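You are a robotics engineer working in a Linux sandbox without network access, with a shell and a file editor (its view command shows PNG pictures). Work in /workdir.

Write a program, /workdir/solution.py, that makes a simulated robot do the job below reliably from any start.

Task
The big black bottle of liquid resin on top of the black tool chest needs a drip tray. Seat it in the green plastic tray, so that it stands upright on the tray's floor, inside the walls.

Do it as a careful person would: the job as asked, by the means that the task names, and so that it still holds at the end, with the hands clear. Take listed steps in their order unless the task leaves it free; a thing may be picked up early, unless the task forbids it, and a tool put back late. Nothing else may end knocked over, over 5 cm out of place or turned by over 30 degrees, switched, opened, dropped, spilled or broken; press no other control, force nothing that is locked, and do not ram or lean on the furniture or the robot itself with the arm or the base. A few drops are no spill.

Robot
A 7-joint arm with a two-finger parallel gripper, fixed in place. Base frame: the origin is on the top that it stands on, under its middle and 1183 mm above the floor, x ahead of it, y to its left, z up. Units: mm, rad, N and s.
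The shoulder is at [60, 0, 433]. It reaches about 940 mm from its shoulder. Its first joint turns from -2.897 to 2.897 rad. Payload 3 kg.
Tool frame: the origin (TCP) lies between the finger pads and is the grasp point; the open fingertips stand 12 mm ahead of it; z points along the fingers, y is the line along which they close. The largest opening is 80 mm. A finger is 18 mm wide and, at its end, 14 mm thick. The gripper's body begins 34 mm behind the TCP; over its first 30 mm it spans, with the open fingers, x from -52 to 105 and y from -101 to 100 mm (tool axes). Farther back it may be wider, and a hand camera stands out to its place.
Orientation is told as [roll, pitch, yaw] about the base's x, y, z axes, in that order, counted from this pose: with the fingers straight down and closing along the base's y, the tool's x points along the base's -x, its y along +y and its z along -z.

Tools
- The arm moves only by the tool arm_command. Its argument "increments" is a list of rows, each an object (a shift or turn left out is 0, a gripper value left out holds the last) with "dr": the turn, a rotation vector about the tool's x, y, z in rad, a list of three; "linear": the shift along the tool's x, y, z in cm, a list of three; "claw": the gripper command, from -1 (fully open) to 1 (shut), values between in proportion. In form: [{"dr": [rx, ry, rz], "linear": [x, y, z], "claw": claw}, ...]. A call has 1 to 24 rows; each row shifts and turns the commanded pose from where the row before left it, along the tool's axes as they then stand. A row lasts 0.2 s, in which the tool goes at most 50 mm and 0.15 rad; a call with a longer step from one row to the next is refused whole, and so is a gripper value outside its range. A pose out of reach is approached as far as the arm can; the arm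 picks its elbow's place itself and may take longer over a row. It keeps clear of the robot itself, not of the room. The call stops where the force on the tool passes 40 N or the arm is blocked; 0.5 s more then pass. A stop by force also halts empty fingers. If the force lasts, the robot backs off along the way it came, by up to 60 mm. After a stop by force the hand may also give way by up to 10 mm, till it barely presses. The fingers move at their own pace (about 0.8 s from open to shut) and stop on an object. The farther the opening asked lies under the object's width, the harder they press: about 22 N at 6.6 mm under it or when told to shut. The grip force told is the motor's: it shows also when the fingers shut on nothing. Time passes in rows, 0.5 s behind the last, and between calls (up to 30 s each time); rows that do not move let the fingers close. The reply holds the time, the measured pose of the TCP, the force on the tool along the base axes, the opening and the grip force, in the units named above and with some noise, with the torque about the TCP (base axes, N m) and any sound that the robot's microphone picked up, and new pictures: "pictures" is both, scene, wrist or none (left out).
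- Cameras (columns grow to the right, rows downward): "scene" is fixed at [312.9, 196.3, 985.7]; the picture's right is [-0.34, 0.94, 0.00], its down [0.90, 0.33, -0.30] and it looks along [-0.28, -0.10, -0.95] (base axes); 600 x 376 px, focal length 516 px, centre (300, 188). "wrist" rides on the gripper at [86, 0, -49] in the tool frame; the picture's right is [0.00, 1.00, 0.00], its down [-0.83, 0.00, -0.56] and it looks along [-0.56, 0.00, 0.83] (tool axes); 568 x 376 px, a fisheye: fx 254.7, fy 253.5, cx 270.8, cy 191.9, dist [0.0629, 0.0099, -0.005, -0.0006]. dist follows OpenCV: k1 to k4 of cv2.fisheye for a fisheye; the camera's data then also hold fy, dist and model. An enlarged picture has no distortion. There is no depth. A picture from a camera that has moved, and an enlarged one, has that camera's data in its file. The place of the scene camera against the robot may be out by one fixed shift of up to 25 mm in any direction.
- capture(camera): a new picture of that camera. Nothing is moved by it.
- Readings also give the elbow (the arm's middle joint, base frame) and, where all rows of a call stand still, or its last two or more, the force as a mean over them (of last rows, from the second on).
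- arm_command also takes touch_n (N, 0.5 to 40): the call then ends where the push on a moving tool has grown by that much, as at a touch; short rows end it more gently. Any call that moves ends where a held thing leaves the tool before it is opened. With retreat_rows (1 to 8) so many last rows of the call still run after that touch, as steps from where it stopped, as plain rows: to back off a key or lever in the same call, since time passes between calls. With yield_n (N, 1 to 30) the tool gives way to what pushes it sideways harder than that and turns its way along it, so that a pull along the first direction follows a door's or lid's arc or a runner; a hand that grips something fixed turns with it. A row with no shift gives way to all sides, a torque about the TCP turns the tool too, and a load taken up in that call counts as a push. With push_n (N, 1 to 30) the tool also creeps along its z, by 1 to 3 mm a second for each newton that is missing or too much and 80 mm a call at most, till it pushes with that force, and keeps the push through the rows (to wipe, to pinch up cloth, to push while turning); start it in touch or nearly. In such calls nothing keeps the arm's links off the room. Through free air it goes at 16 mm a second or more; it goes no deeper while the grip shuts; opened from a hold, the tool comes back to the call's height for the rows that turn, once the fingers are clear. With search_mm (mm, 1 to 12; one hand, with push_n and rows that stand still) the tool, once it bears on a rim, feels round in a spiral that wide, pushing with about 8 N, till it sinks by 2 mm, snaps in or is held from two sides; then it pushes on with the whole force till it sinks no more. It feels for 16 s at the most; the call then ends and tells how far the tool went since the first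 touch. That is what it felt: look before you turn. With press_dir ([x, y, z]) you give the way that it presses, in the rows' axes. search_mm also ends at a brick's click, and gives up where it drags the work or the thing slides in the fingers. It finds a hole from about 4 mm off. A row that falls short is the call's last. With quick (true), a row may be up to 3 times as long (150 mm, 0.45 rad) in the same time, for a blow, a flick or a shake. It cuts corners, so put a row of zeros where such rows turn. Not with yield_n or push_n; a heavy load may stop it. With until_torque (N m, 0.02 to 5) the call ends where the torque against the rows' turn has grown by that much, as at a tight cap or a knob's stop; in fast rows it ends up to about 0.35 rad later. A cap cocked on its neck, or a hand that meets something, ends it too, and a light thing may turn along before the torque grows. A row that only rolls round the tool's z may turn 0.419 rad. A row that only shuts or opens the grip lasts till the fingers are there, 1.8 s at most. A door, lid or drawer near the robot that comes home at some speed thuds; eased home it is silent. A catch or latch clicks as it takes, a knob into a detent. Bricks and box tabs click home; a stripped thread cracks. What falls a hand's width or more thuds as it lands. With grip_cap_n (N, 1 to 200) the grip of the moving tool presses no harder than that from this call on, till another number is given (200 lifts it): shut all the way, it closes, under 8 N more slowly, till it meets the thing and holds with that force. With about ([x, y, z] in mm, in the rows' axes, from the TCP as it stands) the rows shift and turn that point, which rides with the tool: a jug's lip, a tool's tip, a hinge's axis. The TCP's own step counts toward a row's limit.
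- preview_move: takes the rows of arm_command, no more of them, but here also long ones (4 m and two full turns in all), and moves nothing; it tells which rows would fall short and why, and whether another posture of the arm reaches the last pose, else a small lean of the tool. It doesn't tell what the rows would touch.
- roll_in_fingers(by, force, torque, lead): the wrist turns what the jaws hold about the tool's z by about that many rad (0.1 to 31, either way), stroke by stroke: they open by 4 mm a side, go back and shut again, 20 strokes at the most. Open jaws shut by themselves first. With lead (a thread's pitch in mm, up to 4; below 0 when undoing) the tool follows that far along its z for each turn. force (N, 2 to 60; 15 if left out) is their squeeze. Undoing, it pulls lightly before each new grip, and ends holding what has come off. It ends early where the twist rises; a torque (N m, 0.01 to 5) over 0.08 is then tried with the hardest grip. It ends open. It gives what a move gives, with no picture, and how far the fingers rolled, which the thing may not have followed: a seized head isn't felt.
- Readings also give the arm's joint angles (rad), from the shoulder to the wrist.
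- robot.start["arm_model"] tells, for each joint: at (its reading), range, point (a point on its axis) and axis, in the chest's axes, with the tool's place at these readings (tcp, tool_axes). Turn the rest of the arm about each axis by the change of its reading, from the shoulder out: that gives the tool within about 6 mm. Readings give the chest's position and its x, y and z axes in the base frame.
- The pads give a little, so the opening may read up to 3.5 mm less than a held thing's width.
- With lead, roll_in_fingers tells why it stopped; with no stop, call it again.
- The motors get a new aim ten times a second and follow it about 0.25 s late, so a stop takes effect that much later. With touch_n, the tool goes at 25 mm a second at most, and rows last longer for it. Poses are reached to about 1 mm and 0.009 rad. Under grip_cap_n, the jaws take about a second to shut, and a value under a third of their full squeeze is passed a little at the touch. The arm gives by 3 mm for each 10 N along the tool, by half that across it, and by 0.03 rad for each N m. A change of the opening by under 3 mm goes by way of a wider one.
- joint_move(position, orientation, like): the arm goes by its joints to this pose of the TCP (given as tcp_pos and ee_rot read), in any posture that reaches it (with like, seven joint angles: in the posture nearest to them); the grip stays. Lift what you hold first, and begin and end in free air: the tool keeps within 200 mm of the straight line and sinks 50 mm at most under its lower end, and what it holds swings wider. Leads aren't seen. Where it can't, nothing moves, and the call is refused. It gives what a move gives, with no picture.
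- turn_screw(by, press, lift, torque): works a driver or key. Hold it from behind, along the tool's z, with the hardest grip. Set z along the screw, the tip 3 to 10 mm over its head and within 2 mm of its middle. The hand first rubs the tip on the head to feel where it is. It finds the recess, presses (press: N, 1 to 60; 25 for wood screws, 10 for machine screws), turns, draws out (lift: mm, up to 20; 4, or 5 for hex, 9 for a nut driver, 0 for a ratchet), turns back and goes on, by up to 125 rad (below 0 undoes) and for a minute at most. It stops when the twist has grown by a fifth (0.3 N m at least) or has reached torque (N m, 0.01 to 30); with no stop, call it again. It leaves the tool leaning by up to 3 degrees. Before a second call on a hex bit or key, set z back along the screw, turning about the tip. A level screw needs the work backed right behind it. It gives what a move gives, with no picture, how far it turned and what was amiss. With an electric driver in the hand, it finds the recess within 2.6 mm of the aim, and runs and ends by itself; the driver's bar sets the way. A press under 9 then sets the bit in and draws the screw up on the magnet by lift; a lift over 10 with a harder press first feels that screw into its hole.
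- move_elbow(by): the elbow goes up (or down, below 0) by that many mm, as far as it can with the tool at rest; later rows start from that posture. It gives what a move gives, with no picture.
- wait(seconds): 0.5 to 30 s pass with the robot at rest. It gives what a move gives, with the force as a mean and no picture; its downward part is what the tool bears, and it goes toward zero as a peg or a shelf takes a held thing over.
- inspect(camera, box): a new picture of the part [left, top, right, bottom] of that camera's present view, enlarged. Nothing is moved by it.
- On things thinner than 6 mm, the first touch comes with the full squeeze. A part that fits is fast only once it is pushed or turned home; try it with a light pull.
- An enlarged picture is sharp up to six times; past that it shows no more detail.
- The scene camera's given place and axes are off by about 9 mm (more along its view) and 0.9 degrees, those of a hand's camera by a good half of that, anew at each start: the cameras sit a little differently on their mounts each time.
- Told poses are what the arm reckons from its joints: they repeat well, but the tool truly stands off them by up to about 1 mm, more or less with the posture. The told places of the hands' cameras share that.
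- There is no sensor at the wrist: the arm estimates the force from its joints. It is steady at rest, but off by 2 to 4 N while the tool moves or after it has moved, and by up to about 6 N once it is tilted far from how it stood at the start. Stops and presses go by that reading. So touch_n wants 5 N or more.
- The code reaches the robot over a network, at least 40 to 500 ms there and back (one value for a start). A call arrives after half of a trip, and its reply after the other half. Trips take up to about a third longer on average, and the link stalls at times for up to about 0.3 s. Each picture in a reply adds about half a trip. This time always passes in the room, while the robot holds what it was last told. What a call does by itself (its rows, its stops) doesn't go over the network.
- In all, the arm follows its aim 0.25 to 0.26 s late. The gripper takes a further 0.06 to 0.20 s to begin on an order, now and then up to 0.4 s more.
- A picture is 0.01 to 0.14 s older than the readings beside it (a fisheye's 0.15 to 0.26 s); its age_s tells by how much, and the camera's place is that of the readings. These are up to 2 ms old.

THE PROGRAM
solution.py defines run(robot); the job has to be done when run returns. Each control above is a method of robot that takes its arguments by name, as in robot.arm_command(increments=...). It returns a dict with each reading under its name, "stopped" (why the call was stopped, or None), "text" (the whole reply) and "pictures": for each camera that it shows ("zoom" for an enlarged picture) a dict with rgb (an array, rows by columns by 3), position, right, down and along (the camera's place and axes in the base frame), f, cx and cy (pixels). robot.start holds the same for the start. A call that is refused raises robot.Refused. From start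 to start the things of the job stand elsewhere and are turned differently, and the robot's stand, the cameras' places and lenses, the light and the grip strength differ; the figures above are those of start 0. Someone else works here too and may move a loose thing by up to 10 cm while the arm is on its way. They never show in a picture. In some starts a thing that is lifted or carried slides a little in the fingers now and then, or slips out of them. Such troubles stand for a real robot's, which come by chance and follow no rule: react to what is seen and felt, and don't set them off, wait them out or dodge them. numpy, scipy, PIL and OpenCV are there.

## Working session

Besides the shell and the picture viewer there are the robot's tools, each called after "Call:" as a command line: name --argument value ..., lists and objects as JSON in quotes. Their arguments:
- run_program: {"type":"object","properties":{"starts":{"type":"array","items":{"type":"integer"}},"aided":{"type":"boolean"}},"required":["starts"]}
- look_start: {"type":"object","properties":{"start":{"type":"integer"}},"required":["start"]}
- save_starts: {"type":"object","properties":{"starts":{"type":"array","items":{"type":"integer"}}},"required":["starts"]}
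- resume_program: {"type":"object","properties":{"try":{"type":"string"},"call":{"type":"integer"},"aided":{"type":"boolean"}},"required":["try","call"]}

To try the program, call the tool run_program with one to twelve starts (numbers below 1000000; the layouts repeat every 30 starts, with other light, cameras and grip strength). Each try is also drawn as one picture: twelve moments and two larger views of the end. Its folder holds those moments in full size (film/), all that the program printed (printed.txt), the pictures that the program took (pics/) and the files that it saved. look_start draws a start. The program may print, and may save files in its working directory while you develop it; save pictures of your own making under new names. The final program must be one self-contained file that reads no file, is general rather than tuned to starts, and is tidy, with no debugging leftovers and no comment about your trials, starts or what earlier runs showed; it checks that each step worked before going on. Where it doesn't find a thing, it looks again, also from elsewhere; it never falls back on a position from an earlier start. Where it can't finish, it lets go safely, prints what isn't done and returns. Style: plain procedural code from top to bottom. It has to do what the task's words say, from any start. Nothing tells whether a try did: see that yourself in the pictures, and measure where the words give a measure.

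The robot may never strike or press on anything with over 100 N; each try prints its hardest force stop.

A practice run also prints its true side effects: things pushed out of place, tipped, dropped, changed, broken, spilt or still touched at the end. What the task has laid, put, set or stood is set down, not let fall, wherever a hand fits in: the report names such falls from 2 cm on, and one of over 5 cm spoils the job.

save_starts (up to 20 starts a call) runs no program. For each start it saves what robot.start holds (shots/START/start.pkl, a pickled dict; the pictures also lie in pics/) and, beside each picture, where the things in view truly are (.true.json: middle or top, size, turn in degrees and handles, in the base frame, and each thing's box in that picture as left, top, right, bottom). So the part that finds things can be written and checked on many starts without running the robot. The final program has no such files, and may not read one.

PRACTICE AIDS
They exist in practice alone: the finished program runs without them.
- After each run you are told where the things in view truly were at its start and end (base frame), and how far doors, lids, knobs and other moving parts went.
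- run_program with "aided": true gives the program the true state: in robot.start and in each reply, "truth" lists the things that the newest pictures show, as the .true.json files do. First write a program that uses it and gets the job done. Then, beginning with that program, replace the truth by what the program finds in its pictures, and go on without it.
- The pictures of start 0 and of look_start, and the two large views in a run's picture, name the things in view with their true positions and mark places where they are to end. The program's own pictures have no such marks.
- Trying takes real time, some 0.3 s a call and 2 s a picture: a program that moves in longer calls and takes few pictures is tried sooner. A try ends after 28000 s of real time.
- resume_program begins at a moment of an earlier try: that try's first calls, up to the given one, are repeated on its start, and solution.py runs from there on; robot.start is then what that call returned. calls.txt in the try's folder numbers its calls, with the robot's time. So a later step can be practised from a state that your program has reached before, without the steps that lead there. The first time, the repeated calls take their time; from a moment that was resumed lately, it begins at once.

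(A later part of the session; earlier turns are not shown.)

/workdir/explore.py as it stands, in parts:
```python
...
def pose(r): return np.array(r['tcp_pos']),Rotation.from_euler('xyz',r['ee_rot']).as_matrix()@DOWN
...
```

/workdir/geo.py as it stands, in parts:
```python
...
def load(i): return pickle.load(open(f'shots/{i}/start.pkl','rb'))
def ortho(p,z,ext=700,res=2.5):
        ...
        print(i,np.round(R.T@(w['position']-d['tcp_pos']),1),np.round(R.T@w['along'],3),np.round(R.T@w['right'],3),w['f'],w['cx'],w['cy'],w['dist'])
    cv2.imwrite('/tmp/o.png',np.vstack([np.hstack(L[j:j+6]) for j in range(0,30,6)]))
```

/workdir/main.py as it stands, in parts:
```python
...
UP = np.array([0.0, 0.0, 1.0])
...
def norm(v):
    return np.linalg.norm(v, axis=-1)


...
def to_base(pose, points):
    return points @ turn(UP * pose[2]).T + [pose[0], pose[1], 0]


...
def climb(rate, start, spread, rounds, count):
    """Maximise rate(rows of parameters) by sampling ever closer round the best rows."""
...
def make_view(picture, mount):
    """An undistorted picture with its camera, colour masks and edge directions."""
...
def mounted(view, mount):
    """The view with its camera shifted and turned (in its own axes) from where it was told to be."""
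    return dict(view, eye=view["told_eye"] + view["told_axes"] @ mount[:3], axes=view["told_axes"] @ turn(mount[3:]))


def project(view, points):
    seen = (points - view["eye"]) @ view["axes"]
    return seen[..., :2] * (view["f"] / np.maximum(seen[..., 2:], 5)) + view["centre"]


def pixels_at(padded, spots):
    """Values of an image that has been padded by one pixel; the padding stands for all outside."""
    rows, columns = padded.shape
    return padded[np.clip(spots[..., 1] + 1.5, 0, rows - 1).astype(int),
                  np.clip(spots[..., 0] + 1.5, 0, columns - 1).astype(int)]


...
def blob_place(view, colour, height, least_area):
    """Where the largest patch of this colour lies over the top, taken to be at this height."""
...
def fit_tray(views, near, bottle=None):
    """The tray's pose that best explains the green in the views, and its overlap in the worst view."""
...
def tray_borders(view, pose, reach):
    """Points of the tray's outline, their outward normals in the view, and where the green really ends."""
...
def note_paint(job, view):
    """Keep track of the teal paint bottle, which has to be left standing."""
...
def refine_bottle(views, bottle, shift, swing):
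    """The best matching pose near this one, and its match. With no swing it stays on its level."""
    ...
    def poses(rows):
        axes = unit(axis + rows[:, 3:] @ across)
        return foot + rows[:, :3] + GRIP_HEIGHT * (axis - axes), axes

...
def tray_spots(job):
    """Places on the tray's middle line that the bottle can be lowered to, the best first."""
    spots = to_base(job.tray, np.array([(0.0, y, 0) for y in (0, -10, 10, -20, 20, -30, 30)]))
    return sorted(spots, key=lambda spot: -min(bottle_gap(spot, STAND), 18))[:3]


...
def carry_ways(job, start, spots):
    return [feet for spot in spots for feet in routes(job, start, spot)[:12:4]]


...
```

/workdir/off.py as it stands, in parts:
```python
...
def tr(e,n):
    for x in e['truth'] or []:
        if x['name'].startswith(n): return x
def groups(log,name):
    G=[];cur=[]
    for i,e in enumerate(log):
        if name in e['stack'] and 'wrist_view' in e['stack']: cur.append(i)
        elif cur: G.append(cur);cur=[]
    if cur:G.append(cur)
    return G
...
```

```bash
cd /workdir; for n in 3 6 18 23; do echo == $n; grep "arm_command\|^pick_up\|^measure_bottle\|^plan_pick\|^held_bottle\|^set_down" runs/008_start$n/trace.txt | sed -E 's/\[([-0-9.]+, ){6}[-0-9.]+\]//; s/; the commanded.*\[/ [/' | cut -c1-170 | head -34; done
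```

```text
== 3
measure_bottle  [  76.1  -243.09   80.  ] -> ([  83.76 -239.07    0.  ],[0. 0. 1.]) [0.9s]
plan_pick  ([  83.76 -239.07    0.  ],[0. 0. 1.]) -> ([-1.47 -0.29  0.    2.99  0.    0.79  0.  ],(([  83.76 -239.07  158.  ],z[-0.03  0.34 -0.94]))) [0.5s]
  > arm_command 14 33.2 [83.5, -238.7, 157.8] [0.7, 0.3, -0.8] 80.0 0.0   []
  > arm_command 3 35.0 [83.8, -238.6, 157.7] [1.6, 0.0, -0.6] 40.0 26.7   []
  > arm_command 9 37.6 [83.9, -238.2, 245.3] [0.0, 0.9, -0.1] 0.0 21.0  stopped in row 9: the held thing left the tool []
pick_up  ([  83.76 -239.07    0.  ],[0. 0. 1.]) -> the bottle slipped out while it was lifted [0.7s]
  > arm_command 3 39.7 [83.9, -238.3, 245.2] [-0.1, 0.7, -0.5] 80.0 0.0   []
measure_bottle  [  83.9 -238.3  245.2] -> ([  91.29 -238.77    0.  ],[0. 0. 1.]) [1.1s]
plan_pick  ([  91.29 -238.77    0.  ],[0. 0. 1.]) -> ([-1.44 -0.29  0.    2.98  0.    0.79  0.  ],(([  91.29 -238.77  158.  ],z[-0.04  0.34 -0.94]))) [0.5s]
  > arm_command 13 72.0 [91.5, -238.1, 158.4] [2.4, -0.6, 0.2] 80.0 0.1   []
  > arm_command 3 74.0 [91.7, -238.1, 158.4] [2.9, -0.8, 0.0] 39.9 26.7   []
  > arm_command 9 76.5 [90.6, -238.2, 258.1] [0.8, 0.6, -5.6] 39.9 27.4   []
pick_up  ([  91.29 -238.77    0.  ],[0. 0. 1.]) -> None [0.7s]
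held_bottle  view15 -> ([  89.6  -240.86  100.2 ],[-0.    0.02  1.  ]) [0.1s]
  > arm_command 24 83.2 [309.5, -194.1, 258.0] [-1.1, 0.4, -5.5] 39.9 27.1   []
  > arm_command 21 85.9 [397.6, -133.8, 258.6] [-0.7, 0.2, 0.6] 0.0 20.8  stopped in row 10: the held thing left the tool ['heard: thud']
  > arm_command 3 88.0 [397.5, -134.1, 258.7] [0.2, -0.3, 0.8] 80.0 0.0   []
measure_bottle  [ 397.5 -134.1  258.7] -> ([ 318.12 -162.46   38.16],[-1.    0.06 -0.  ]) [11.6s]
plan_pick  ([ 318.12 -162.46   38.16],[-1.    0.06 -0.  ]) -> None [4.1s]
pick_up  ([ 318.12 -162.46   38.16],[-1.    0.06 -0.  ]) -> the hand can't get at the bottle's cap [4.1s]
measure_bottle  [ 466.8 -147.   275.7] -> ([ 316.69 -162.28   32.43],[-1.    0.08  0.01]) [11.2s]
plan_pick  ([ 316.69 -162.28   32.43],[-1.    0.08  0.01]) -> None [3.6s]
pick_up  ([ 316.69 -162.28   32.43],[-1.    0.08  0.01]) -> the hand can't get at the bottle's cap [3.6s]
measure_bottle  [ 466.7 -147.4  275.7] -> ([ 316.67 -162.1    32.7 ],[-1.    0.07  0.01]) [9.3s]
plan_pick  ([ 316.67 -162.1    32.7 ],[-1.    0.07  0.01]) -> None [3.7s]
pick_up  ([ 316.67 -162.1    32.7 ],[-1.    0.07  0.01]) -> the hand can't get at the bottle's cap [3.7s]
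measure_bottle  [ 466.4 -147.1  275.7] -> ([ 316.41 -162.86   33.49],[-1.    0.08  0.01]) [9.3s]
plan_pick  ([ 316.41 -162.86   33.49],[-1.    0.08  0.01]) -> None [3.6s]
pick_up  ([ 316.41 -162.86   33.49],[-1.    0.08  0.01]) -> the hand can't get at the bottle's cap [3.6s]
measure_bottle  [ 466.6 -148.3  275.5] -> ([ 316.74 -162.51   33.36],[-1.    0.08  0.01]) [9.3s]
plan_pick  ([ 316.74 -162.51   33.36],[-1.    0.08  0.01]) -> None [3.3s]
pick_up  ([ 316.74 -162.51   33.36],[-1.    0.08  0.01]) -> the hand can't get at the bottle's cap [3.3s]
measure_bottle  [ 466.5 -147.5  275.6] -> ([ 317.5  -162.62   34.6 ],[-1.    0.08  0.01]) [9.0s]
plan_pick  ([ 317.5  -162.62   34.6 ],[-1.    0.08  0.01]) -> None [3.2s]
== 6
measure_bottle  [ 405.51 -117.32   80.  ] -> ([ 283.28 -181.75    0.  ],[0. 0. 1.]) [0.9s]
plan_pick  ([ 283.28 -181.75    0.  ],[0. 0. 1.]) -> ([-0.68 -0.15  0.    2.84  0.    0.8   0.  ],(([ 283.28 -181.75  158.  ],z[-0.27  0.22 -0.94]))) [0.8s]
  > arm_command 13 25.5 [280.5, -179.4, 159.2] [-1.3, -0.8, -1.7] 80.1 0.0   []
  > arm_command 3 27.4 [280.6, -178.9, 159.1] [-0.4, 0.2, -1.7] 39.1 40.7   []
  > arm_command 9 29.8 [278.6, -181.1, 258.1] [-0.3, -0.8, -6.2] 38.8 40.9   []
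pick_up  ([ 283.28 -181.75    0.  ],[0. 0. 1.]) -> None [0.9s]
held_bottle  view9 -> ([ 280.07 -179.86   82.76],[ 0.02 -0.05  1.  ]) [0.1s]
  > arm_command 22 35.3 [331.2, 43.8, 274.6] [-1.0, -1.1, -6.8] 38.8 40.6   []
held_bottle  view10 -> ([340.78  43.08  88.87],[-0.05 -0.02  1.  ]) [0.1s]
  > arm_command 21 40.3 [330.8, 43.2, 189.4] [-1.1, -1.0, -6.1] 38.8 40.5  stopped in row 20: the force on the tool changed by as much as was asked []
  > arm_command 24 41.5 [330.8, 43.1, 189.1] [-0.3, -1.1, -6.0] 38.8 41.0  stopped in row 3: the force on the tool changed by as much as was asked []
  > arm_command 9 43.9 [330.8, 44.2, 274.5] [-0.9, -0.4, -6.8] 38.8 40.6   []
set_down  -> the bottle did not come down on a floor [0.0s]
held_bottle  view11 -> ([337.31  44.07  89.75],[-0.04 -0.02  1.  ]) [0.1s]
  > arm_command 21 49.1 [286.5, -179.8, 286.3] [-0.4, 0.1, -7.3] 38.8 41.2   []
  > arm_command 23 54.2 [287.0, -179.7, 185.9] [0.1, -0.7, -6.3] 38.8 41.6  stopped in row 23: the force on the tool changed by as much as was asked []
  > arm_command 22 55.3 [286.7, -179.8, 185.9] [-0.7, -0.8, -5.2] 38.8 40.7  stopped in row 3: the force on the tool changed by as much as was asked []
  > arm_command 3 56.9 [286.9, -180.0, 185.9] [-0.6, -0.7, -1.2] 79.7 0.0   []
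set_down  -> None [0.0s]
  > arm_command 3 58.1 [286.4, -179.5, 222.7] [-0.3, -0.9, -1.7] 79.7 0.0   []
measure_bottle  [ 286.4 -179.5  222.7] -> ([ 281.39 -183.57    0.  ],[0. 0. 1.]) [0.9s]
plan_pick  ([ 281.39 -183.57    0.  ],[0. 0. 1.]) -> ([-0.69 -0.15  0.    2.84  0.    0.8   0.  ],(([ 281.39 -183.57  158.  ],z[-0.26  0.22 -0.94]))) [0.9s]
  > arm_command 13 85.2 [280.9, -183.6, 157.4] [-0.7, -1.3, -1.4] 79.7 0.0   []
  > arm_command 3 86.9 [281.1, -183.2, 157.4] [-0.3, -0.9, -1.6] 38.9 40.8   []
  > arm_command 9 89.3 [280.2, -183.8, 245.4] [0.3, -0.1, -1.1] 0.0 31.3  stopped in row 9: the held thing left the tool []
pick_up  ([ 281.39 -183.57    0.  ],[0. 0. 1.]) -> the bottle slipped out while it was lifted [1.1s]
  > arm_command 3 91.1 [280.2, -183.8, 245.4] [0.3, -0.1, -1.1] 79.7 0.1   []
measure_bottle  [ 280.2 -183.8  245.4] -> ([ 278.75 -183.53    0.  ],[0. 0. 1.]) [1.0s]
plan_pick  ([ 278.75 -183.53    0.  ],[0. 0. 1.]) -> ([-0.7  -0.15  0.    2.85  0.    0.8   0.  ],(([ 278.75 -183.53  158.  ],z[-0.26  0.22 -0.94]))) [0.9s]
  > arm_command 13 117.8 [278.5, -183.0, 158.4] [-0.6, -1.5, 0.0] 79.7 0.1   []
  > arm_command 3 119.6 [279.0, -183.1, 158.6] [-0.2, -0.5, -0.2] 39.1 40.9   []
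  > arm_command 9 122.0 [277.0, -183.0, 258.2] [0.0, -1.2, -7.6] 39.1 40.9   []
pick_up  ([ 278.75 -183.53    0.  ],[0. 0. 1.]) -> None [1.1s]
held_bottle  view24 -> ([ 276.13 -184.79   99.09],[-0.01 -0.    1.  ]) [0.1s]
== 18
measure_bottle  [188.19 -48.41  80.  ] -> None [9.7s]
measure_bottle  [ 106.9  -184.26   80.  ] -> ([  49.18 -292.07    0.  ],[0. 0. 1.]) [0.8s]
plan_pick  ([  49.18 -292.07    0.  ],[0. 0. 1.]) -> ([-1.61 -0.21 -0.    2.93  0.    0.62 -0.  ],(([  49.18 -292.07  158.  ],z[ 0.01  0.2  -0.98]))) [0.3s]
  > arm_command 13 45.9 [48.9, -290.8, 158.1] [1.2, -0.7, 2.2] 80.1 0.0   []
  > arm_command 3 47.8 [49.3, -290.7, 158.0] [1.6, -1.3, 2.3] 39.4 29.1   []
  > arm_command 9 49.9 [49.4, -291.0, 226.2] [1.3, 1.0, -0.2] 0.0 18.5  stopped in row 8: the held thing left the tool []
pick_up  ([  49.18 -292.07    0.  ],[0. 0. 1.]) -> the bottle slipped out while it was lifted [0.5s]
  > arm_command 3 51.8 [49.4, -290.8, 225.8] [1.2, 0.5, 0.5] 80.1 0.1   []
measure_bottle  [  49.4 -290.8  225.8] -> ([  44.53 -295.2     0.  ],[0. 0. 1.]) [1.1s]
plan_pick  ([  44.53 -295.2     0.  ],[0. 0. 1.]) -> ([-1.62 -0.2  -0.    2.92  0.    0.63 -0.  ],(([  44.53 -295.2   158.  ],z[ 0.01  0.2  -0.98]))) [0.3s]
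  > arm_command 13 81.7 [43.5, -294.4, 158.1] [-0.1, 0.8, 1.0] 80.1 0.2   []
  > arm_command 3 83.4 [43.4, -294.0, 158.0] [1.3, 0.0, 0.2] 38.9 29.8   []
  > arm_command 9 86.0 [43.1, -293.5, 258.4] [0.0, 0.1, -0.1] 26.2 0.1   []
pick_up  ([  44.53 -295.2     0.  ],[0. 0. 1.]) -> the bottle slipped out while it was lifted [0.5s]
  > arm_command 3 88.1 [43.2, -293.5, 258.2] [-0.2, 0.1, 0.8] 79.7 0.0   []
measure_bottle  [  43.2 -293.5  258.2] -> ([  47.57 -298.43    0.  ],[0. 0. 1.]) [1.0s]
plan_pick  ([  47.57 -298.43    0.  ],[0. 0. 1.]) -> ([-1.61 -0.19 -0.    2.91  0.    0.63 -0.  ],(([  47.57 -298.43  158.  ],z[ 0.01  0.2  -0.98]))) [0.3s]
  > arm_command 14 119.1 [47.7, -297.5, 157.8] [-0.4, 0.0, 0.5] 79.7 0.0   []
  > arm_command 3 121.0 [47.8, -297.5, 157.8] [0.6, -0.2, 0.9] 38.9 29.1   []
  > arm_command 9 123.1 [47.1, -297.5, 225.1] [0.5, -0.2, 0.4] 0.0 15.9  stopped in row 8: the held thing left the tool []
pick_up  ([  47.57 -298.43    0.  ],[0. 0. 1.]) -> the bottle slipped out while it was lifted [0.5s]
  > arm_command 3 125.2 [47.1, -297.3, 224.8] [0.3, -0.7, 0.2] 80.1 0.0   []
measure_bottle  [  47.1 -297.3  224.8] -> ([  44.19 -299.05    0.  ],[0. 0. 1.]) [1.0s]
plan_pick  ([  44.19 -299.05    0.  ],[0. 0. 1.]) -> ([-1.62 -0.19 -0.    2.91  0.    0.63 -0.  ],(([  44.19 -299.05  158.  ],z[ 0.01  0.2  -0.98]))) [0.3s]
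  > arm_command 14 156.3 [44.1, -299.1, 157.0] [-0.6, -0.7, 1.1] 80.1 0.0   []
  > arm_command 3 158.2 [44.5, -299.0, 157.0] [0.0, -0.4, 0.5] 38.9 29.0   []
  > arm_command 9 160.7 [44.1, -297.6, 258.8] [-0.4, -0.3, -7.0] 38.9 28.7   []
pick_up  ([  44.19 -299.05    0.  ],[0. 0. 1.]) -> None [0.5s]
held_bottle  view29 -> ([  42.74 -298.03  101.57],[-0.01  0.01  1.  ]) [0.1s]
  > arm_command 24 167.1 [275.6, -369.1, 257.4] [-1.6, -0.5, -5.7] 38.9 28.9   []
  > arm_command 4 168.7 [316.3, -375.7, 258.0] [0.2, 0.4, -5.4] 38.9 29.7   []
held_bottle  view30 -> ([ 312.23 -374.71  101.49],[ 0.01 -0.01  1.  ]) [0.1s]
  > arm_command 18 173.7 [317.6, -375.0, 173.6] [-1.2, -0.7, -2.6] 38.9 28.9   []
  > arm_command 16 176.1 [316.3, -376.0, 160.4] [-0.8, -0.5, -6.0] 38.9 29.2  stopped in row 9: the force on the tool changed by as much as was asked []
== 23
measure_bottle  [261.53  82.62  80.  ] -> ([273.33  79.51   0.  ],[0. 0. 1.]) [0.8s]
plan_pick  ([273.33  79.51   0.  ],[0. 0. 1.]) -> ([ 0.36 -0.22 -0.    2.92  0.    0.94 -0.  ],(([273.33  79.51 158.  ],z[-0.45 -0.17 -0.88]))) [0.3s]
  > arm_command 14 28.0 [274.3, 78.4, 158.0] [-1.1, -0.7, 0.3] 79.9 0.0   []
  > arm_command 3 29.8 [274.2, 78.6, 157.9] [-1.0, -0.4, 0.4] 39.5 22.0   []
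  > arm_command 9 32.1 [275.2, 77.9, 259.7] [-0.7, -1.4, 0.7] 39.3 0.0   ['heard: thud']
pick_up  ([273.33  79.51   0.  ],[0. 0. 1.]) -> the bottle slipped out while it was lifted [0.5s]
  > arm_command 3 33.7 [274.6, 77.6, 258.3] [-1.2, -3.0, -0.4] 79.9 0.0   []
measure_bottle  [274.6  77.6 258.3] -> ([274.4   80.12   0.  ],[0. 0. 1.]) [0.9s]
plan_pick  ([274.4   80.12   0.  ],[0. 0. 1.]) -> ([ 0.36 -0.22 -0.    2.92  0.    0.94 -0.  ],(([274.4   80.12 158.  ],z[-0.45 -0.17 -0.88]))) [0.3s]
  > arm_command 14 60.8 [275.2, 79.3, 157.4] [-1.0, 0.0, 0.9] 79.9 0.0   []
  > arm_command 3 62.4 [275.3, 79.2, 157.5] [-0.9, 0.2, 0.7] 39.3 22.4   []
  > arm_command 9 65.0 [274.2, 79.1, 258.4] [-0.2, -0.2, 0.1] 29.3 0.1   ['heard: thud']
pick_up  ([274.4   80.12   0.  ],[0. 0. 1.]) -> the bottle slipped out while it was lifted [0.5s]
  > arm_command 3 66.9 [274.1, 79.1, 258.3] [-0.4, -0.3, -0.2] 79.9 0.1   []
measure_bottle  [274.1  79.1 258.3] -> ([275.67  79.71   0.  ],[0. 0. 1.]) [1.0s]
plan_pick  ([275.67  79.71   0.  ],[0. 0. 1.]) -> ([ 0.35 -0.22 -0.    2.92  0.    0.94 -0.  ],(([275.67  79.71 158.  ],z[-0.45 -0.17 -0.88]))) [0.3s]
  > arm_command 14 94.2 [276.5, 78.9, 157.6] [-0.8, 0.5, 0.0] 79.9 0.0   []
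  > arm_command 3 96.3 [276.4, 79.1, 157.6] [-1.2, 0.7, 1.4] 39.2 21.8   []
  > arm_command 9 98.7 [275.4, 77.6, 258.7] [0.1, -1.3, -6.4] 39.2 21.7   []
pick_up  ([275.67  79.71   0.  ],[0. 0. 1.]) -> None [0.5s]
held_bottle  view21 -> ([274.54  76.93 100.98],[ 0.01 -0.    1.  ]) [0.1s]
  > arm_command 24 104.7 [295.2, 314.7, 256.6] [-0.9, 0.8, -5.2] 39.2 21.4   []
  > arm_command 3 105.9 [294.5, 348.9, 256.0] [-1.7, -0.1, -6.0] 39.2 21.9   []
held_bottle  view22 -> ([296.58 348.82 100.46],[-0.01 -0.01  1.  ]) [0.1s]
  > arm_command 17 110.5 [294.6, 349.1, 173.5] [-1.1, -0.3, -5.2] 39.1 21.8   []
  > arm_command 16 112.7 [295.1, 348.8, 160.6] [-0.9, -0.8, -5.9] 39.1 21.7  stopped in row 8: the force on the tool changed by as much as was asked []
  > arm_command 9 113.9 [295.0, 349.1, 160.5] [-1.3, -0.1, -6.0] 39.1 21.5  stopped in row 3: the force on the tool changed by as much as was asked []
  > arm_command 3 115.7 [295.1, 349.2, 160.4] [0.4, -0.7, -1.1] 79.9 0.0   []
set_down  -> None [0.0s]
  > arm_command 5 117.5 [295.0, 348.3, 223.3] [0.5, 0.7, 0.2] 79.9 0.1   []
measure_bottle  [295.  348.3 223.3] -> ([294.49 350.03   0.  ],[0. 0. 1.]) [0.8s]
```

```bash
cd /workdir && grep -B3 -A1 REFUSED runs/008_start14/trace.txt | cut -c1-200; python3 off.py 'runs/008*' 2>&1 | grep -v "^    " | cut -c1-200
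```

```text
refine_bottle (view5) ([334. 502.   0.],[0. 0. 1.]) 2.40 0 -> (([333.55 499.76   0.  ],[0. 0. 1.]),0.33) [0.0s]
refine_bottle (view5) ([-270.  150.    0.],[0. 0. 1.]) 2.40 0 -> (([-272.86  149.85    0.  ],[0. 0. 1.]),0.32) [0.0s]
bottle_guesses (view5) [60.  0.  0.] 750.00 False -> ((([-113.17  184.89  100.  ],[0. 0. 1.]),0.34),(([333.55 499.76   0.  ],[0. 0. 1.]),0.33),(([-272.86  149.85    0.  ],[0. 0. 1.]),0.32)) [1.5s]
  REFUSED joint_move it found no way there; nothing moved
travel  [ 2.01 -0.48 -0.    2.91 -0.08  0.9  -1.56] -> False [0.0s]
  REFUSED joint_move it found no way there; nothing moved
travel  [ 1.92 -0.56 -0.    2.81 -0.09  1.07 -1.65] -> False [0.0s]
  REFUSED joint_move it found no way there; nothing moved
travel  [ 2.01 -0.23  0.    2.55 -0.13  1.21 -1.55] -> False [0.0s]
runs/008_start12 tray err [ 2.51 -1.4 ] [-0.57 -0.65] mount [-1.12 -5.2   2.18 -5.68 -4.73  4.63] 0.898116013882003 [[0.99 0.92 0.98]]
runs/008_start14 tray err [ 4.02 -4.35] [ 0.77 -0.19] mount [  0.99  -0.18   2.14 -13.77   6.96  -1.48] 0.8630694143167028 [[0.98 0.94 0.97]]
runs/008_start16 tray err [ 3.05 -0.3 ] [-1.64 -1.37] mount [ -0.39  -2.89 -13.2   -0.53 -15.38  -4.86] 0.8488151658767773 [[0.97 0.93 0.98]]
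runs/008_start17 tray err [2.32 0.35] [ 0.33 -0.21] mount [ 1.85 -3.55  4.19  8.33  0.22 -0.37] 0.8761795166858458 [[0.98 0.97 0.96]]
runs/008_start18 tray err [1.24 0.51] [-0.89 -0.38] mount [ -4.46  -4.11   0.6  -12.27   7.21   6.2 ] 0.9322822434737659 [[0.98 0.94 0.98]]
runs/008_start2 tray err [10.14 -0.01] [ 0.98 -0.97] mount [-2.54 -4.22 -6.67  9.45 -9.89 -3.11] 0.8231292517006803 [[0.97 0.97 0.97]]
runs/008_start21 tray err [2.15 2.17] [ 0.43 -0.37] mount [-2.69 -3.71  2.4   8.58 -1.42  2.28] 0.8516575244455045 [[0.98 0.96 0.96]]
runs/008_start23 tray err [-6.41  4.09] [-0.36 -0.1 ] mount [-10.53   1.77 -11.11  -2.15   1.9   12.39] 0.7673778389538886 [[0.97 0.95 0.97]]
runs/008_start3 tray err [-1.65 -0.6 ] [-0.99 -0.49] mount [ -0.57  -1.31   1.87 -14.32   6.16   2.46] 0.9105930285196921 [[0.97 0.96 0.99]]
runs/008_start5 tray err [ 0.26 -1.78] [ 0.45 -1.66] mount [ -0.16  -5.32  -9.54 -26.98   3.19  -3.55] 0.8914941381890746 [[0.97 0.97 0.97]]
runs/008_start6 tray err [-5.51  4.15] [-0.25  0.68] mount [ -5.97   5.21  -1.35 -10.75   7.44  -1.94] 0.8231674692348849 [[0.97 0.97 0.92]]
runs/008_start9 tray err [-5.59 -1.99] [-2.01 -0.2 ] mount [-1.12  5.83  1.16  1.86 12.3   0.69] 0.8294051627384961 [[0.97 0.93 0.93]]
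```

View /workdir/runs/008_start3/film.png

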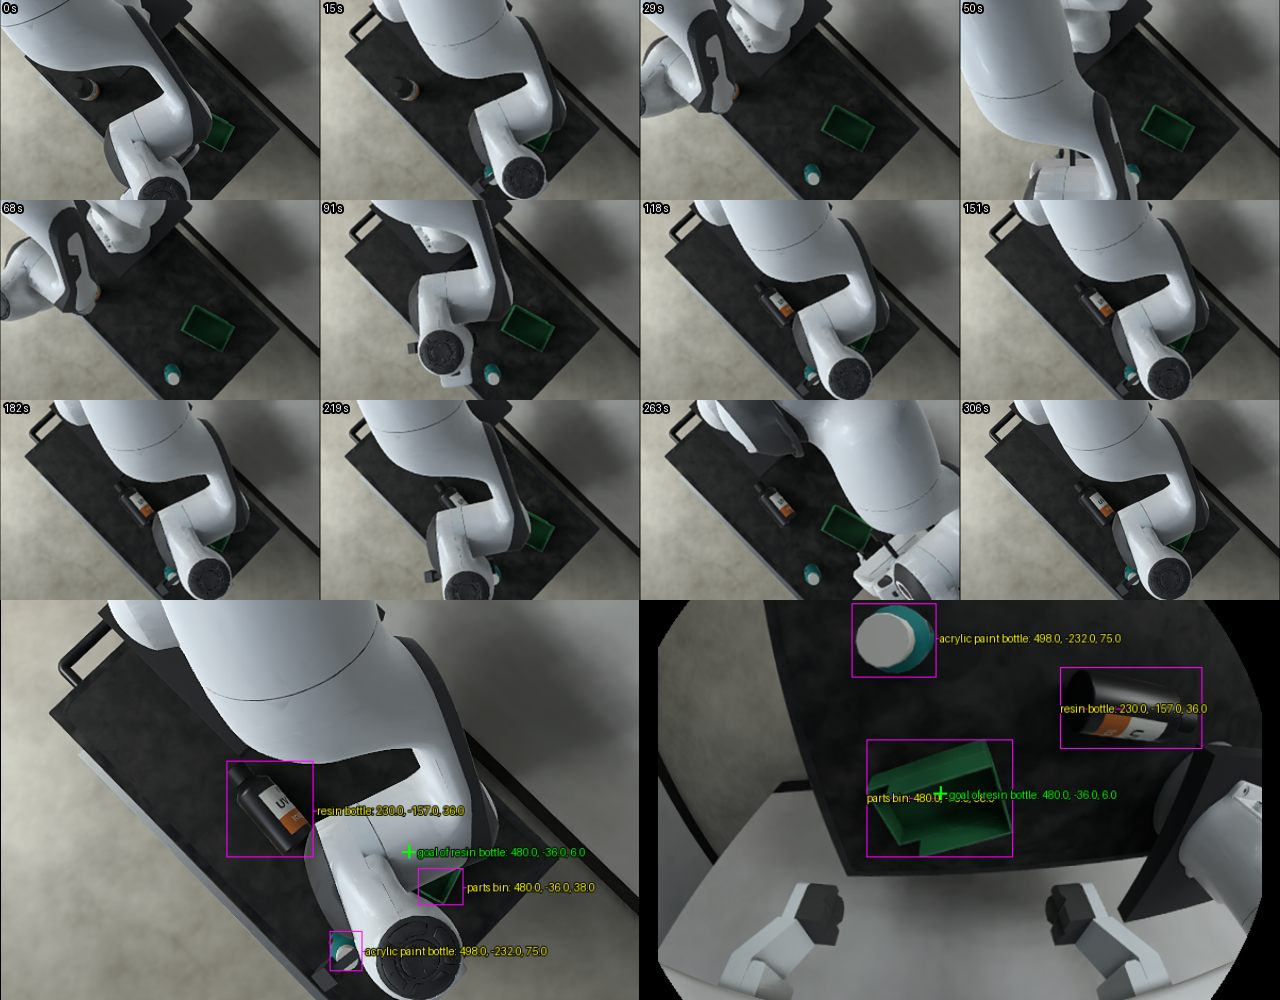

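```bash
cd /workdir && cat geo.py | head -20; ls shots/0 shots/0/pics; python3 - <<'E'
import json,glob
for i in range(30):
    T={}
    for f in glob.glob(f'shots/{i}/pics/*.true.json'):
        d=json.load(open(f)); d=d if isinstance(d,list) else d.get('things',d)
        for x in d: T[x['name']]=x
    if i==0: print(list(T))
    c=[v for k,v in T.items() if k=='tool chest']
    print(i,[{k:x[k] for k in x if k not in('box','handles','name')} for x in c])
E
cat plantest.py
```

```text
import pickle,json,numpy as np,cv2
def load(i): return pickle.load(open(f'shots/{i}/start.pkl','rb'))
def ortho(p,z,ext=700,res=2.5):
    g=np.arange(-ext,ext,res); X,Y=np.meshgrid(g,-g)
    P=np.stack([X,Y,X*0+z],-1)-p['position']
    d=P@p['along']; u=p['f']*(P@p['right'])/d+p['cx']; v=p['f']*(P@p['down'])/d+p['cy']
    im=cv2.remap(p['rgb'][:,:,::-1],u.astype('f4'),v.astype('f4'),cv2.INTER_LINEAR)
    im=(255*(im/255.)**0.55).astype('u1')
    for k in range(-600,700,100):
        c=int((k+ext)/res); col=(0,0,255) if k==0 else (0,160,160)
        im[c,::4]=col; im[::4,c]=col
    return im
if __name__=='__main__':
    from scipy.spatial.transform import Rotation as Ro
    L=[]
    for i in range(30):
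        d=load(i); im=ortho(d['pictures']['scene'],100,500,2.5) if 0 else ortho(d['pictures']['scene'],100,700,2.5)[130:430,130:430].copy()
        cv2.putText(im,str(i),(5,25),0,0.9,(0,0,255),2);L.append(im)
        w=d['pictures']['wrist'];R=Ro.from_euler('xyz',d['ee_rot']).as_matrix()@np.diag([-1,1,-1.])
        print(i,np.round(R.T@(w['position']-d['tcp_pos']),1),np.round(R.T@w['along'],3),np.round(R.T@w['right'],3),w['f'],w['cx'],w['cy'],w['dist'])
shots/0:
pics
start.pkl

shots/0/pics:
000_scene.json
000_scene.png
000_scene.true.json
000_wrist.json
000_wrist.png
000_wrist.true.json
['resin bottle', 'parts bin', 'acrylic paint bottle']
0 []
1 []
2 []
3 []
4 []
5 []
6 []
7 []
8 []
9 []
10 []
11 []
12 []
13 []
14 []
15 []
16 []
17 []
18 []
19 []
20 []
21 []
22 []
23 []
24 []
25 []
26 []
27 []
28 []
29 []
from main import *;import pickle,json,time
from geo import load
np.set_printoptions(precision=2,suppress=True,linewidth=170)
for i in range(30):
    d=load(i);T={x['name']:x for x in json.load(open(f'shots/{i}/pics/000_scene.true.json'))['things']}
    job=SimpleNamespace(now=d,arm=read_arm(d),mount=np.zeros(6),tray=np.r_[T['parts bin']['centre'][:2],np.radians(T['parts bin']['yaw'])],paint=None,home=None)
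    v=make_view(d['pictures']['scene'],np.zeros(6));note_paint(job,v)
    b=np.array(T['resin bottle']['centre'])*[1,1,0];t=time.time()
    p=plan_pick(job,(b,UP))
    w=carry_ways(job,b,tray_spots(job))
    print(i,'paint',job.paint,T.get('acrylic paint bottle',{}).get('centre'),'blob',(blob_place(v,'green',35,1500)[:2]-job.tray[:2]).round(),'r %.0f'%polar(b)[0],p and (p[0],round(np.arccos(-p[1][0][1][2,2]),2)),w and w[0][0,2],to_local(job.tray,tray_spots(job)[0])[1].round(),'%.1fs'%(time.time()-t))
```

```bash
cd /workdir && cat > chest.py <<'E'
from main import *;import json,time
from geo import load,ortho
np.set_printoptions(precision=2,suppress=True,linewidth=170)
TOP=np.array([430.,240.])
def fit_top(view,free=False):
    light=np.pad(view['light'],1,constant_values=np.nan)
    rim=np.array([(x,y) for x in np.linspace(-.95,.95,36) for y in (-1,1)]+[(x,y) for y in np.linspace(-.9,.9,20) for x in (-1,1)])
    def rate(poses,band):
        sides=[]
        for off in (band,-band):
            size=TOP+(poses[:,None,3:5] if poses.shape[1]>3 else 0)
            p=((rim*size+np.trunc(rim)*off)@(1,1j))*np.exp(1j*poses[:,2:3])+poses[:,:2]@[[1],[1j]]
            sides.append(pixels_at(light,project(view,np.stack([p.real,p.imag,0*p.real],-1))))
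        return np.nan_to_num(np.clip(sides[0]-sides[1],0,.7)).mean(1)/.7
    g=np.array([(*to_base((0,0,yaw),np.array([x,y,0]))[:2],yaw) for yaw in np.arange(0,np.pi,.08) for x in range(-400,401,40) for y in range(-200,201,40)])
    best=g[rate(g,35).argmax()]
    best,m=climb(lambda p:rate(p,20),best,(15,15,.03),6,90)
    if free: return climb(lambda p:rate(p,6),np.r_[best,0,0],(8,8,.02,10,10),12,200)
    return climb(lambda p:rate(p,8),best,(8,8,.02),6,90)
L=[]
for i in range(30):
    d=load(i);p=d['pictures']['scene'];v=make_view(p,np.zeros(6));v['light']=np.log(cv2.GaussianBlur(p['rgb'].astype('f4'),(0,0),1).mean(-1)+10)
    t=time.time();pose,m=fit_top(v);t=time.time()-t;pf,mf=fit_top(v,True)
    print(i,pose,np.degrees(pose[2]).round(),'%.2f'%m,pf[3:],'%.2f'%mf,'%.1fs'%t)
    im=ortho(p,0,800,5)
    P=to_base(pose,np.array([(x*TOP[0],y*TOP[1],0) for x,y in((1,1),(1,-1),(-1,-1),(-1,1))]))
    px=lambda P:np.int32(np.c_[P[:,0]+800,800-P[:,1]]/5)
    cv2.polylines(im,[px(P)],True,(0,255,0));cv2.polylines(im,[px(np.array([(-200,-130),(150,-130),(150,215),(-200,215)]))],True,(255,128,0))
    T={x['name']:x for x in json.load(open(f'shots/{i}/pics/000_scene.true.json'))['things']}
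    job=SimpleNamespace(tray=np.r_[T['parts bin']['centre'][:2],np.radians(T['parts bin']['yaw'])],paint=None);note_paint(job,v)
    w=carry_ways(job,np.array(T['resin bottle']['centre'])*[1,1,0],tray_spots(job))[0];cv2.polylines(im,[px(w)],False,(255,0,255),2)
    cv2.putText(im,str(i),(5,25),0,.8,(0,0,255),2);L.append(im)
cv2.imwrite('/tmp/o.png',np.vstack([np.hstack(L[j:j+6]) for j in range(0,30,6)]))
E
python3 chest.py
```

```text
0 [62.88 94.03  0.79] 45.0 0.32 [-60.73  11.88] 0.56 0.3s
1 [ 58.18 319.11   0.77] 44.0 0.20 [-15.22 -13.99] 0.20 0.2s
2 [ 112.36 -102.99    2.37] 136.0 0.58 [11.77  5.13] 0.66 0.2s
3 [255.74 -34.1    3.13] 179.0 0.41 [-102.57  -14.39] 0.52 0.2s
4 [  10.44 -137.7     1.6 ] 91.0 0.40 [-43.06   4.14] 0.48 0.2s
5 [179.34  45.72   0.8 ] 46.0 0.52 [  2.4  -11.16] 0.53 0.2s
6 [235.51 -78.07   3.14] 180.0 0.56 [-48.66  -2.13] 0.62 0.2s
7 [197.25  63.66  -0.01] -1.0 0.56 [-44.17  -5.18] 0.61 0.2s
8 [222.66 115.54   0.79] 46.0 0.48 [-35.72   6.94] 0.51 0.2s
9 [125.16  18.42   0.01] 1.0 0.71 [8.7  2.53] 0.75 0.2s
10 [   0.41 -230.74    1.61] 92.0 0.55 [-25.88  -2.26] 0.55 0.2s
11 [249.57 106.04   0.78] 45.0 0.59 [-68.68  -1.68] 0.67 0.2s
12 [  99.59 -247.48    2.33] 133.0 0.56 [-35.17   6.22] 0.65 0.3s
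13 [ -17.03 -155.84    1.56] 89.0 0.56 [-113.18   -2.93] 0.65 0.2s
14 [ 97.27 189.52   0.79] 45.0 0.55 [-19.51   1.18] 0.57 0.2s
15 [-9.8  62.09  0.01] 0.0 0.83 [-1.71 -1.26] 0.82 0.2s
16 [ 109.41 -244.31    2.36] 135.0 0.50 [-54.11  -2.53] 0.55 0.2s
17 [203.47 308.36   0.8 ] 46.0 0.36 [-13.97   4.26] 0.38 0.2s
18 [  66.31 -194.91    2.36] 135.0 0.58 [-54.37   1.62] 0.64 0.2s
19 [152.81 176.21   0.76] 44.0 0.64 [-52.36   2.35] 0.71 0.2s
20 [238.39 111.1    0.81] 46.0 0.68 [-93.53   1.18] 0.75 0.2s
21 [167.45  95.71   0.78] 45.0 0.56 [6.5  5.21] 0.57 0.2s
22 [  4.56 -96.38   1.57] 90.0 0.47 [-14.87  -3.66] 0.51 0.2s
23 [126.19 137.51   0.79] 45.0 0.39 [ 2.8  13.45] 0.53 0.3s
24 [  98.77 -211.63    2.36] 135.0 0.56 [-2.01  5.88] 0.58 0.2s
25 [ 159.59 -130.89    2.35] 135.0 0.68 [-49.17  -0.99] 0.70 0.2s
26 [141.78 146.78   0.77] 44.0 0.58 [-68.03   0.14] 0.65 0.2s
27 [112.65 113.17   0.78] 44.0 0.64 [-89.55   2.11] 0.72 0.2s
28 [  -7.6  -227.23    1.57] 90.0 0.71 [-34.36   0.73] 0.74 0.2s
29 [ 61.44 146.77   0.78] 45.0 0.54 [-3.51  0.22] 0.53 0.2s
```

View /tmp/o.png

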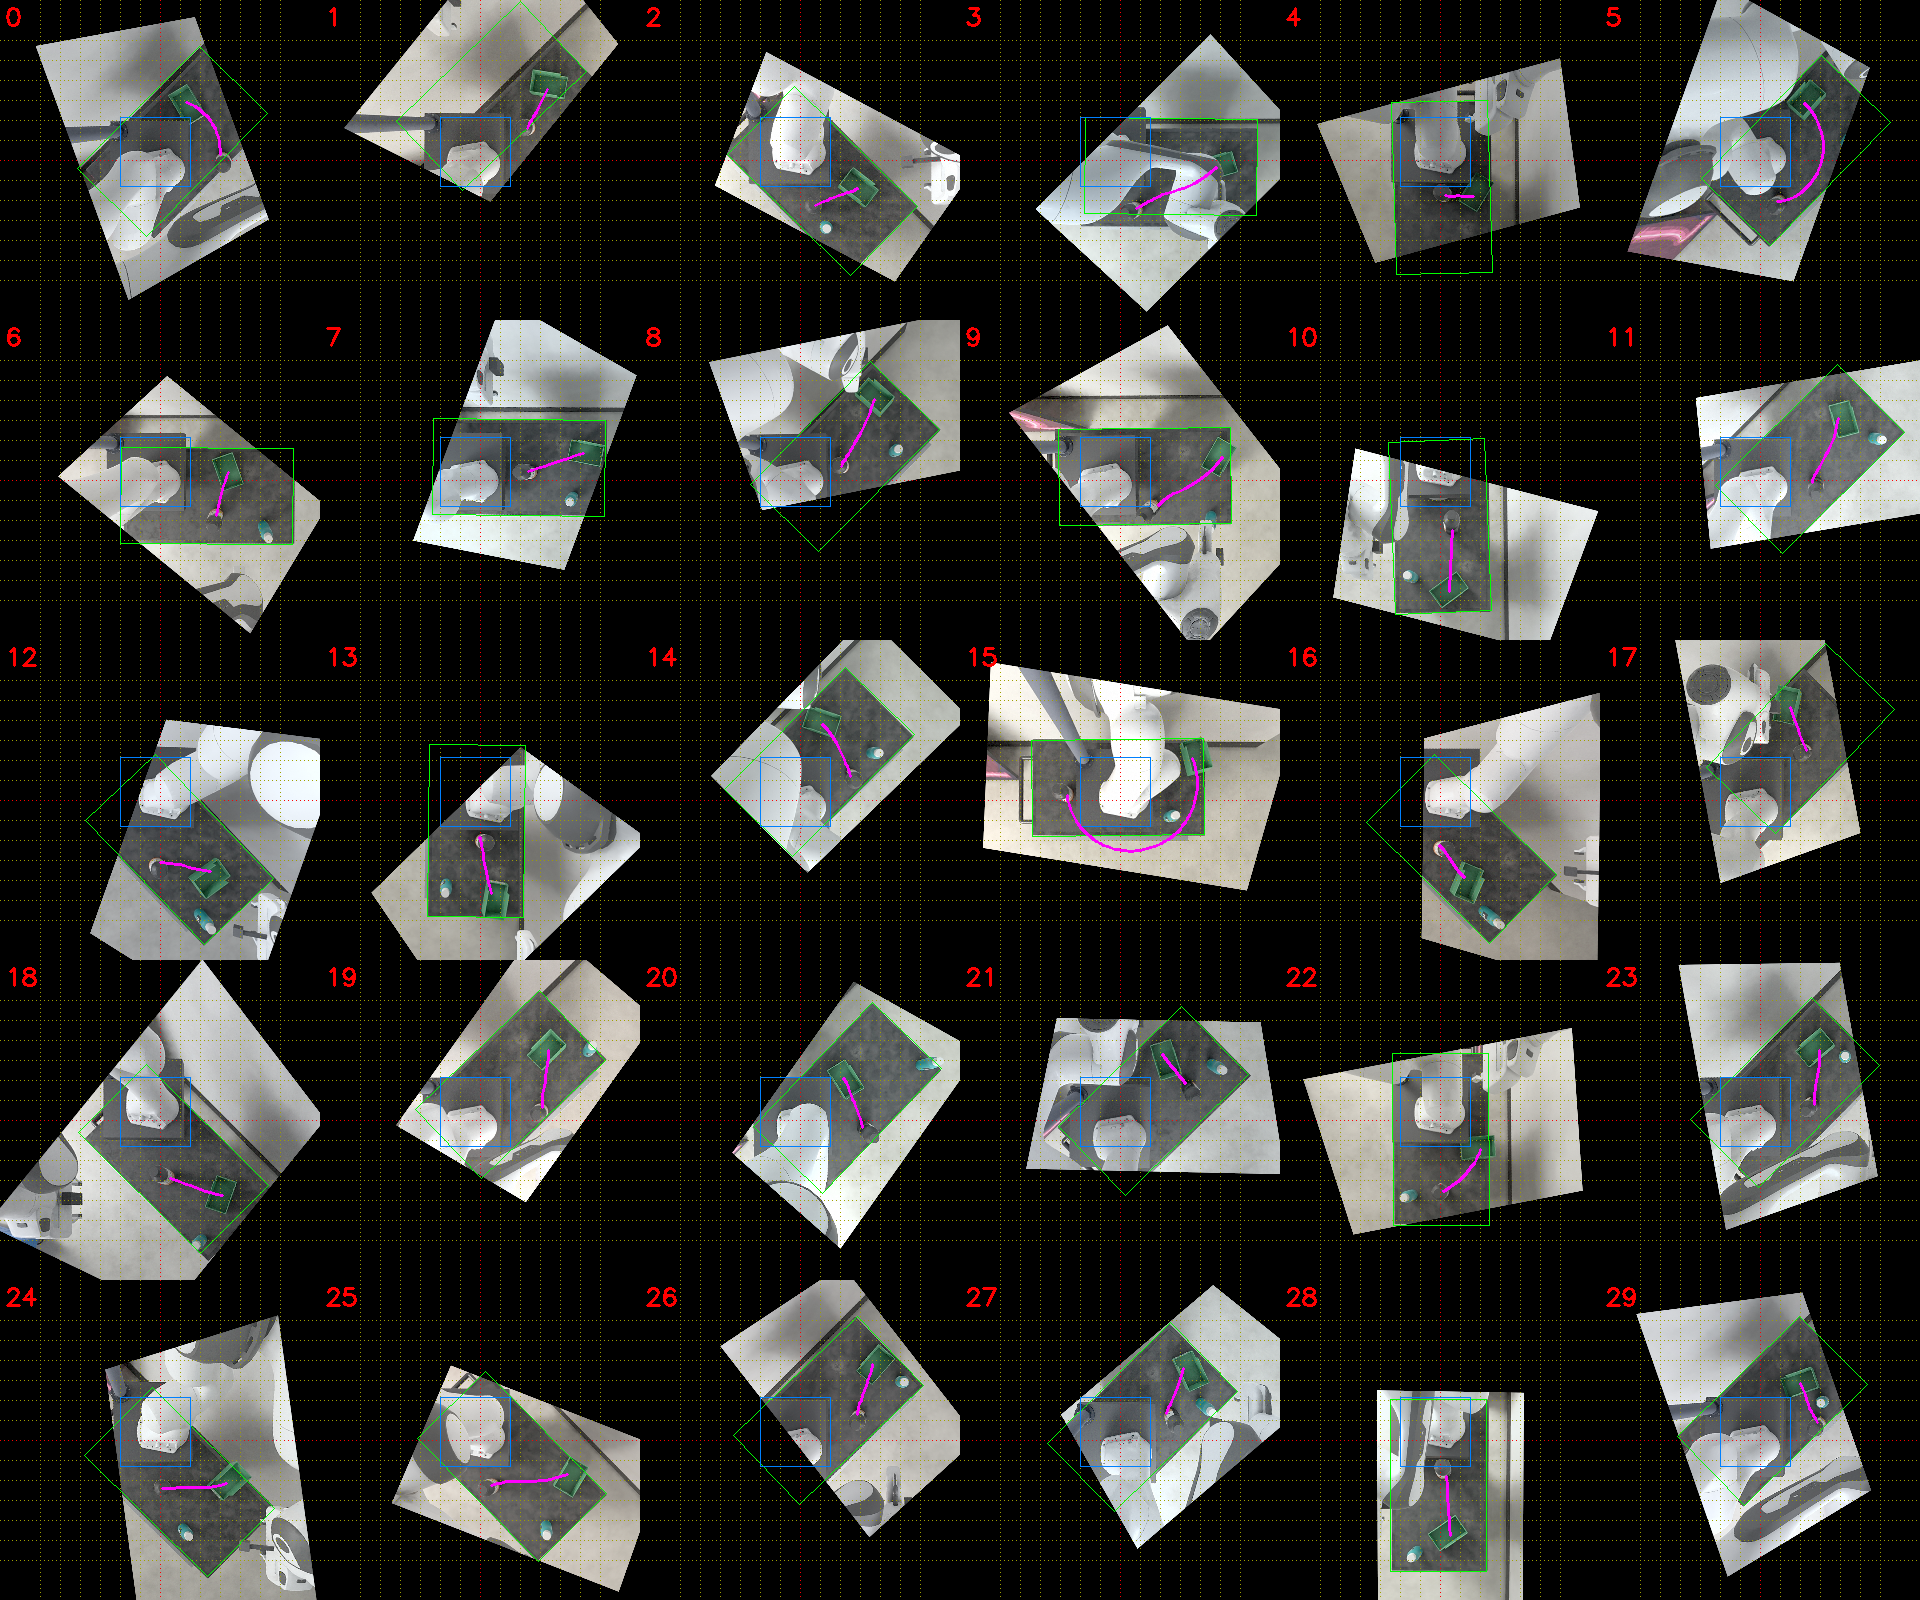

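```bash
cd /workdir && cat > caltune.py <<'E'
from off import *
import main
def cal(views,pose,sigma,extra):
    start=np.r_[pose,np.zeros(8)];spread=np.array([100,100,1,3.5,3.5,4.5,.005,.005,.005,extra[0],extra[1]])
    def mv(view,values): return dict(mounted(view,values[3:9]),f=view['f']*(1+values[10]))
    def misfit(values,borders):
        gaps=np.concatenate([((project(mv(view,values),to_base(values,p))-f)*n).sum(1)+values[9] for view,(p,n,f) in zip(views,borders)])
        return np.r_[gaps/np.sqrt(np.hypot(gaps,1))/sigma,(values-start)/spread]
    values=start
    for reach in (12,9,6,4,3):
        borders=[tray_borders(mv(view,values),values[:3],reach) for view in views]
        values=least_squares(misfit,values,x_scale=spread,args=(borders,)).x
    return values,lambda v:mv(v,values)
CFG=[(.5,(1e-3,1e-6)),(1,(1e-3,1e-6)),(2,(1e-3,1e-6)),(4,(1e-3,1e-6)),(1,(.5,1e-6)),(2,(.5,1e-6)),(1,(.5,.01)),(2,(.5,.01))]
R={c:[] for c in CFG}
for d in sorted(glob.glob('runs/00[78]*')):
    log=pickle.load(open(d+'/log.pkl','rb'))
    g=groups(log,'measure_tray')[0][:3]
    views=[make_view(log[i]['pic'],np.zeros(6)) for i in g]
    p0,m0=fit_tray(views,blob_place(views[0],'green',35,3000));t=np.array(tr(log[g[0]],'parts')['centre'])
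    ip=groups(log,'pick_up')[0][0];ih=groups(log,'bring_over_tray')[-1][-1]
    vp,vh=(make_view(log[i]['pic'],np.zeros(6)) for i in (ip,ih));cp,ch=(np.array(tr(log[i],'resin')['centre']) for i in (ip,ih))
    for c in CFG:
        val,mv=cal(views,p0,*c)
        b,m=refine_bottle([mv(vp)],(cp*(1,1,0),UP),4,0);h,mh=refine_bottle([mv(vh)],(np.array(log[ih]['now']['tcp_pos'])-158*UP,UP),4,.1)
        eh=h[0]+87.5*h[1]-ch;et=val[:2]-t[:2]
        R[c].append([norm(et),norm(b[0][:2]-cp[:2]),norm(eh[:2]),abs(eh[2]),norm(eh[:2]-et),m,mh,val[9],val[10]*100])
for c in CFG: print(c,np.mean(R[c],0),np.max(R[c],0)[:5])
E
python3 caltune.py
```

```text
(0.5, (0.001, 1e-06)) [ 0.99  2.05  2.16  0.93  2.19  0.63  0.66  0.   -0.  ] [2.06 4.93 5.66 2.   6.7 ]
(1, (0.001, 1e-06)) [ 1.    1.47  1.59  0.99  1.62  0.64  0.66  0.   -0.  ] [2.08 3.41 4.73 2.24 6.48]
(2, (0.001, 1e-06)) [ 0.99  1.39  1.43  1.04  1.31  0.64  0.66  0.   -0.  ] [2.12 3.22 3.87 2.35 5.77]
(4, (0.001, 1e-06)) [ 1.    1.64  1.58  1.    1.42  0.63  0.66  0.   -0.  ] [2.15 3.54 3.56 3.9  5.31]
(1, (0.5, 1e-06)) [ 0.98  1.5   1.65  2.3   1.72  0.62  0.66  0.24 -0.  ] [2.07 5.03 4.37 7.71 6.08]
(2, (0.5, 1e-06)) [ 1.    1.58  1.49  1.66  1.41  0.63  0.66  0.11 -0.  ] [2.07 3.9  3.93 3.78 5.8 ]
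(1, (0.5, 0.01)) [ 0.99  1.55  1.91  2.09  1.87  0.62  0.66  0.35 -1.05] [2.08 5.17 4.78 5.65 6.47]
(2, (0.5, 0.01)) [ 1.    1.52  1.6   2.12  1.43  0.62  0.66  0.16 -0.35] [2.05 3.81 3.78 5.01 5.62]
```

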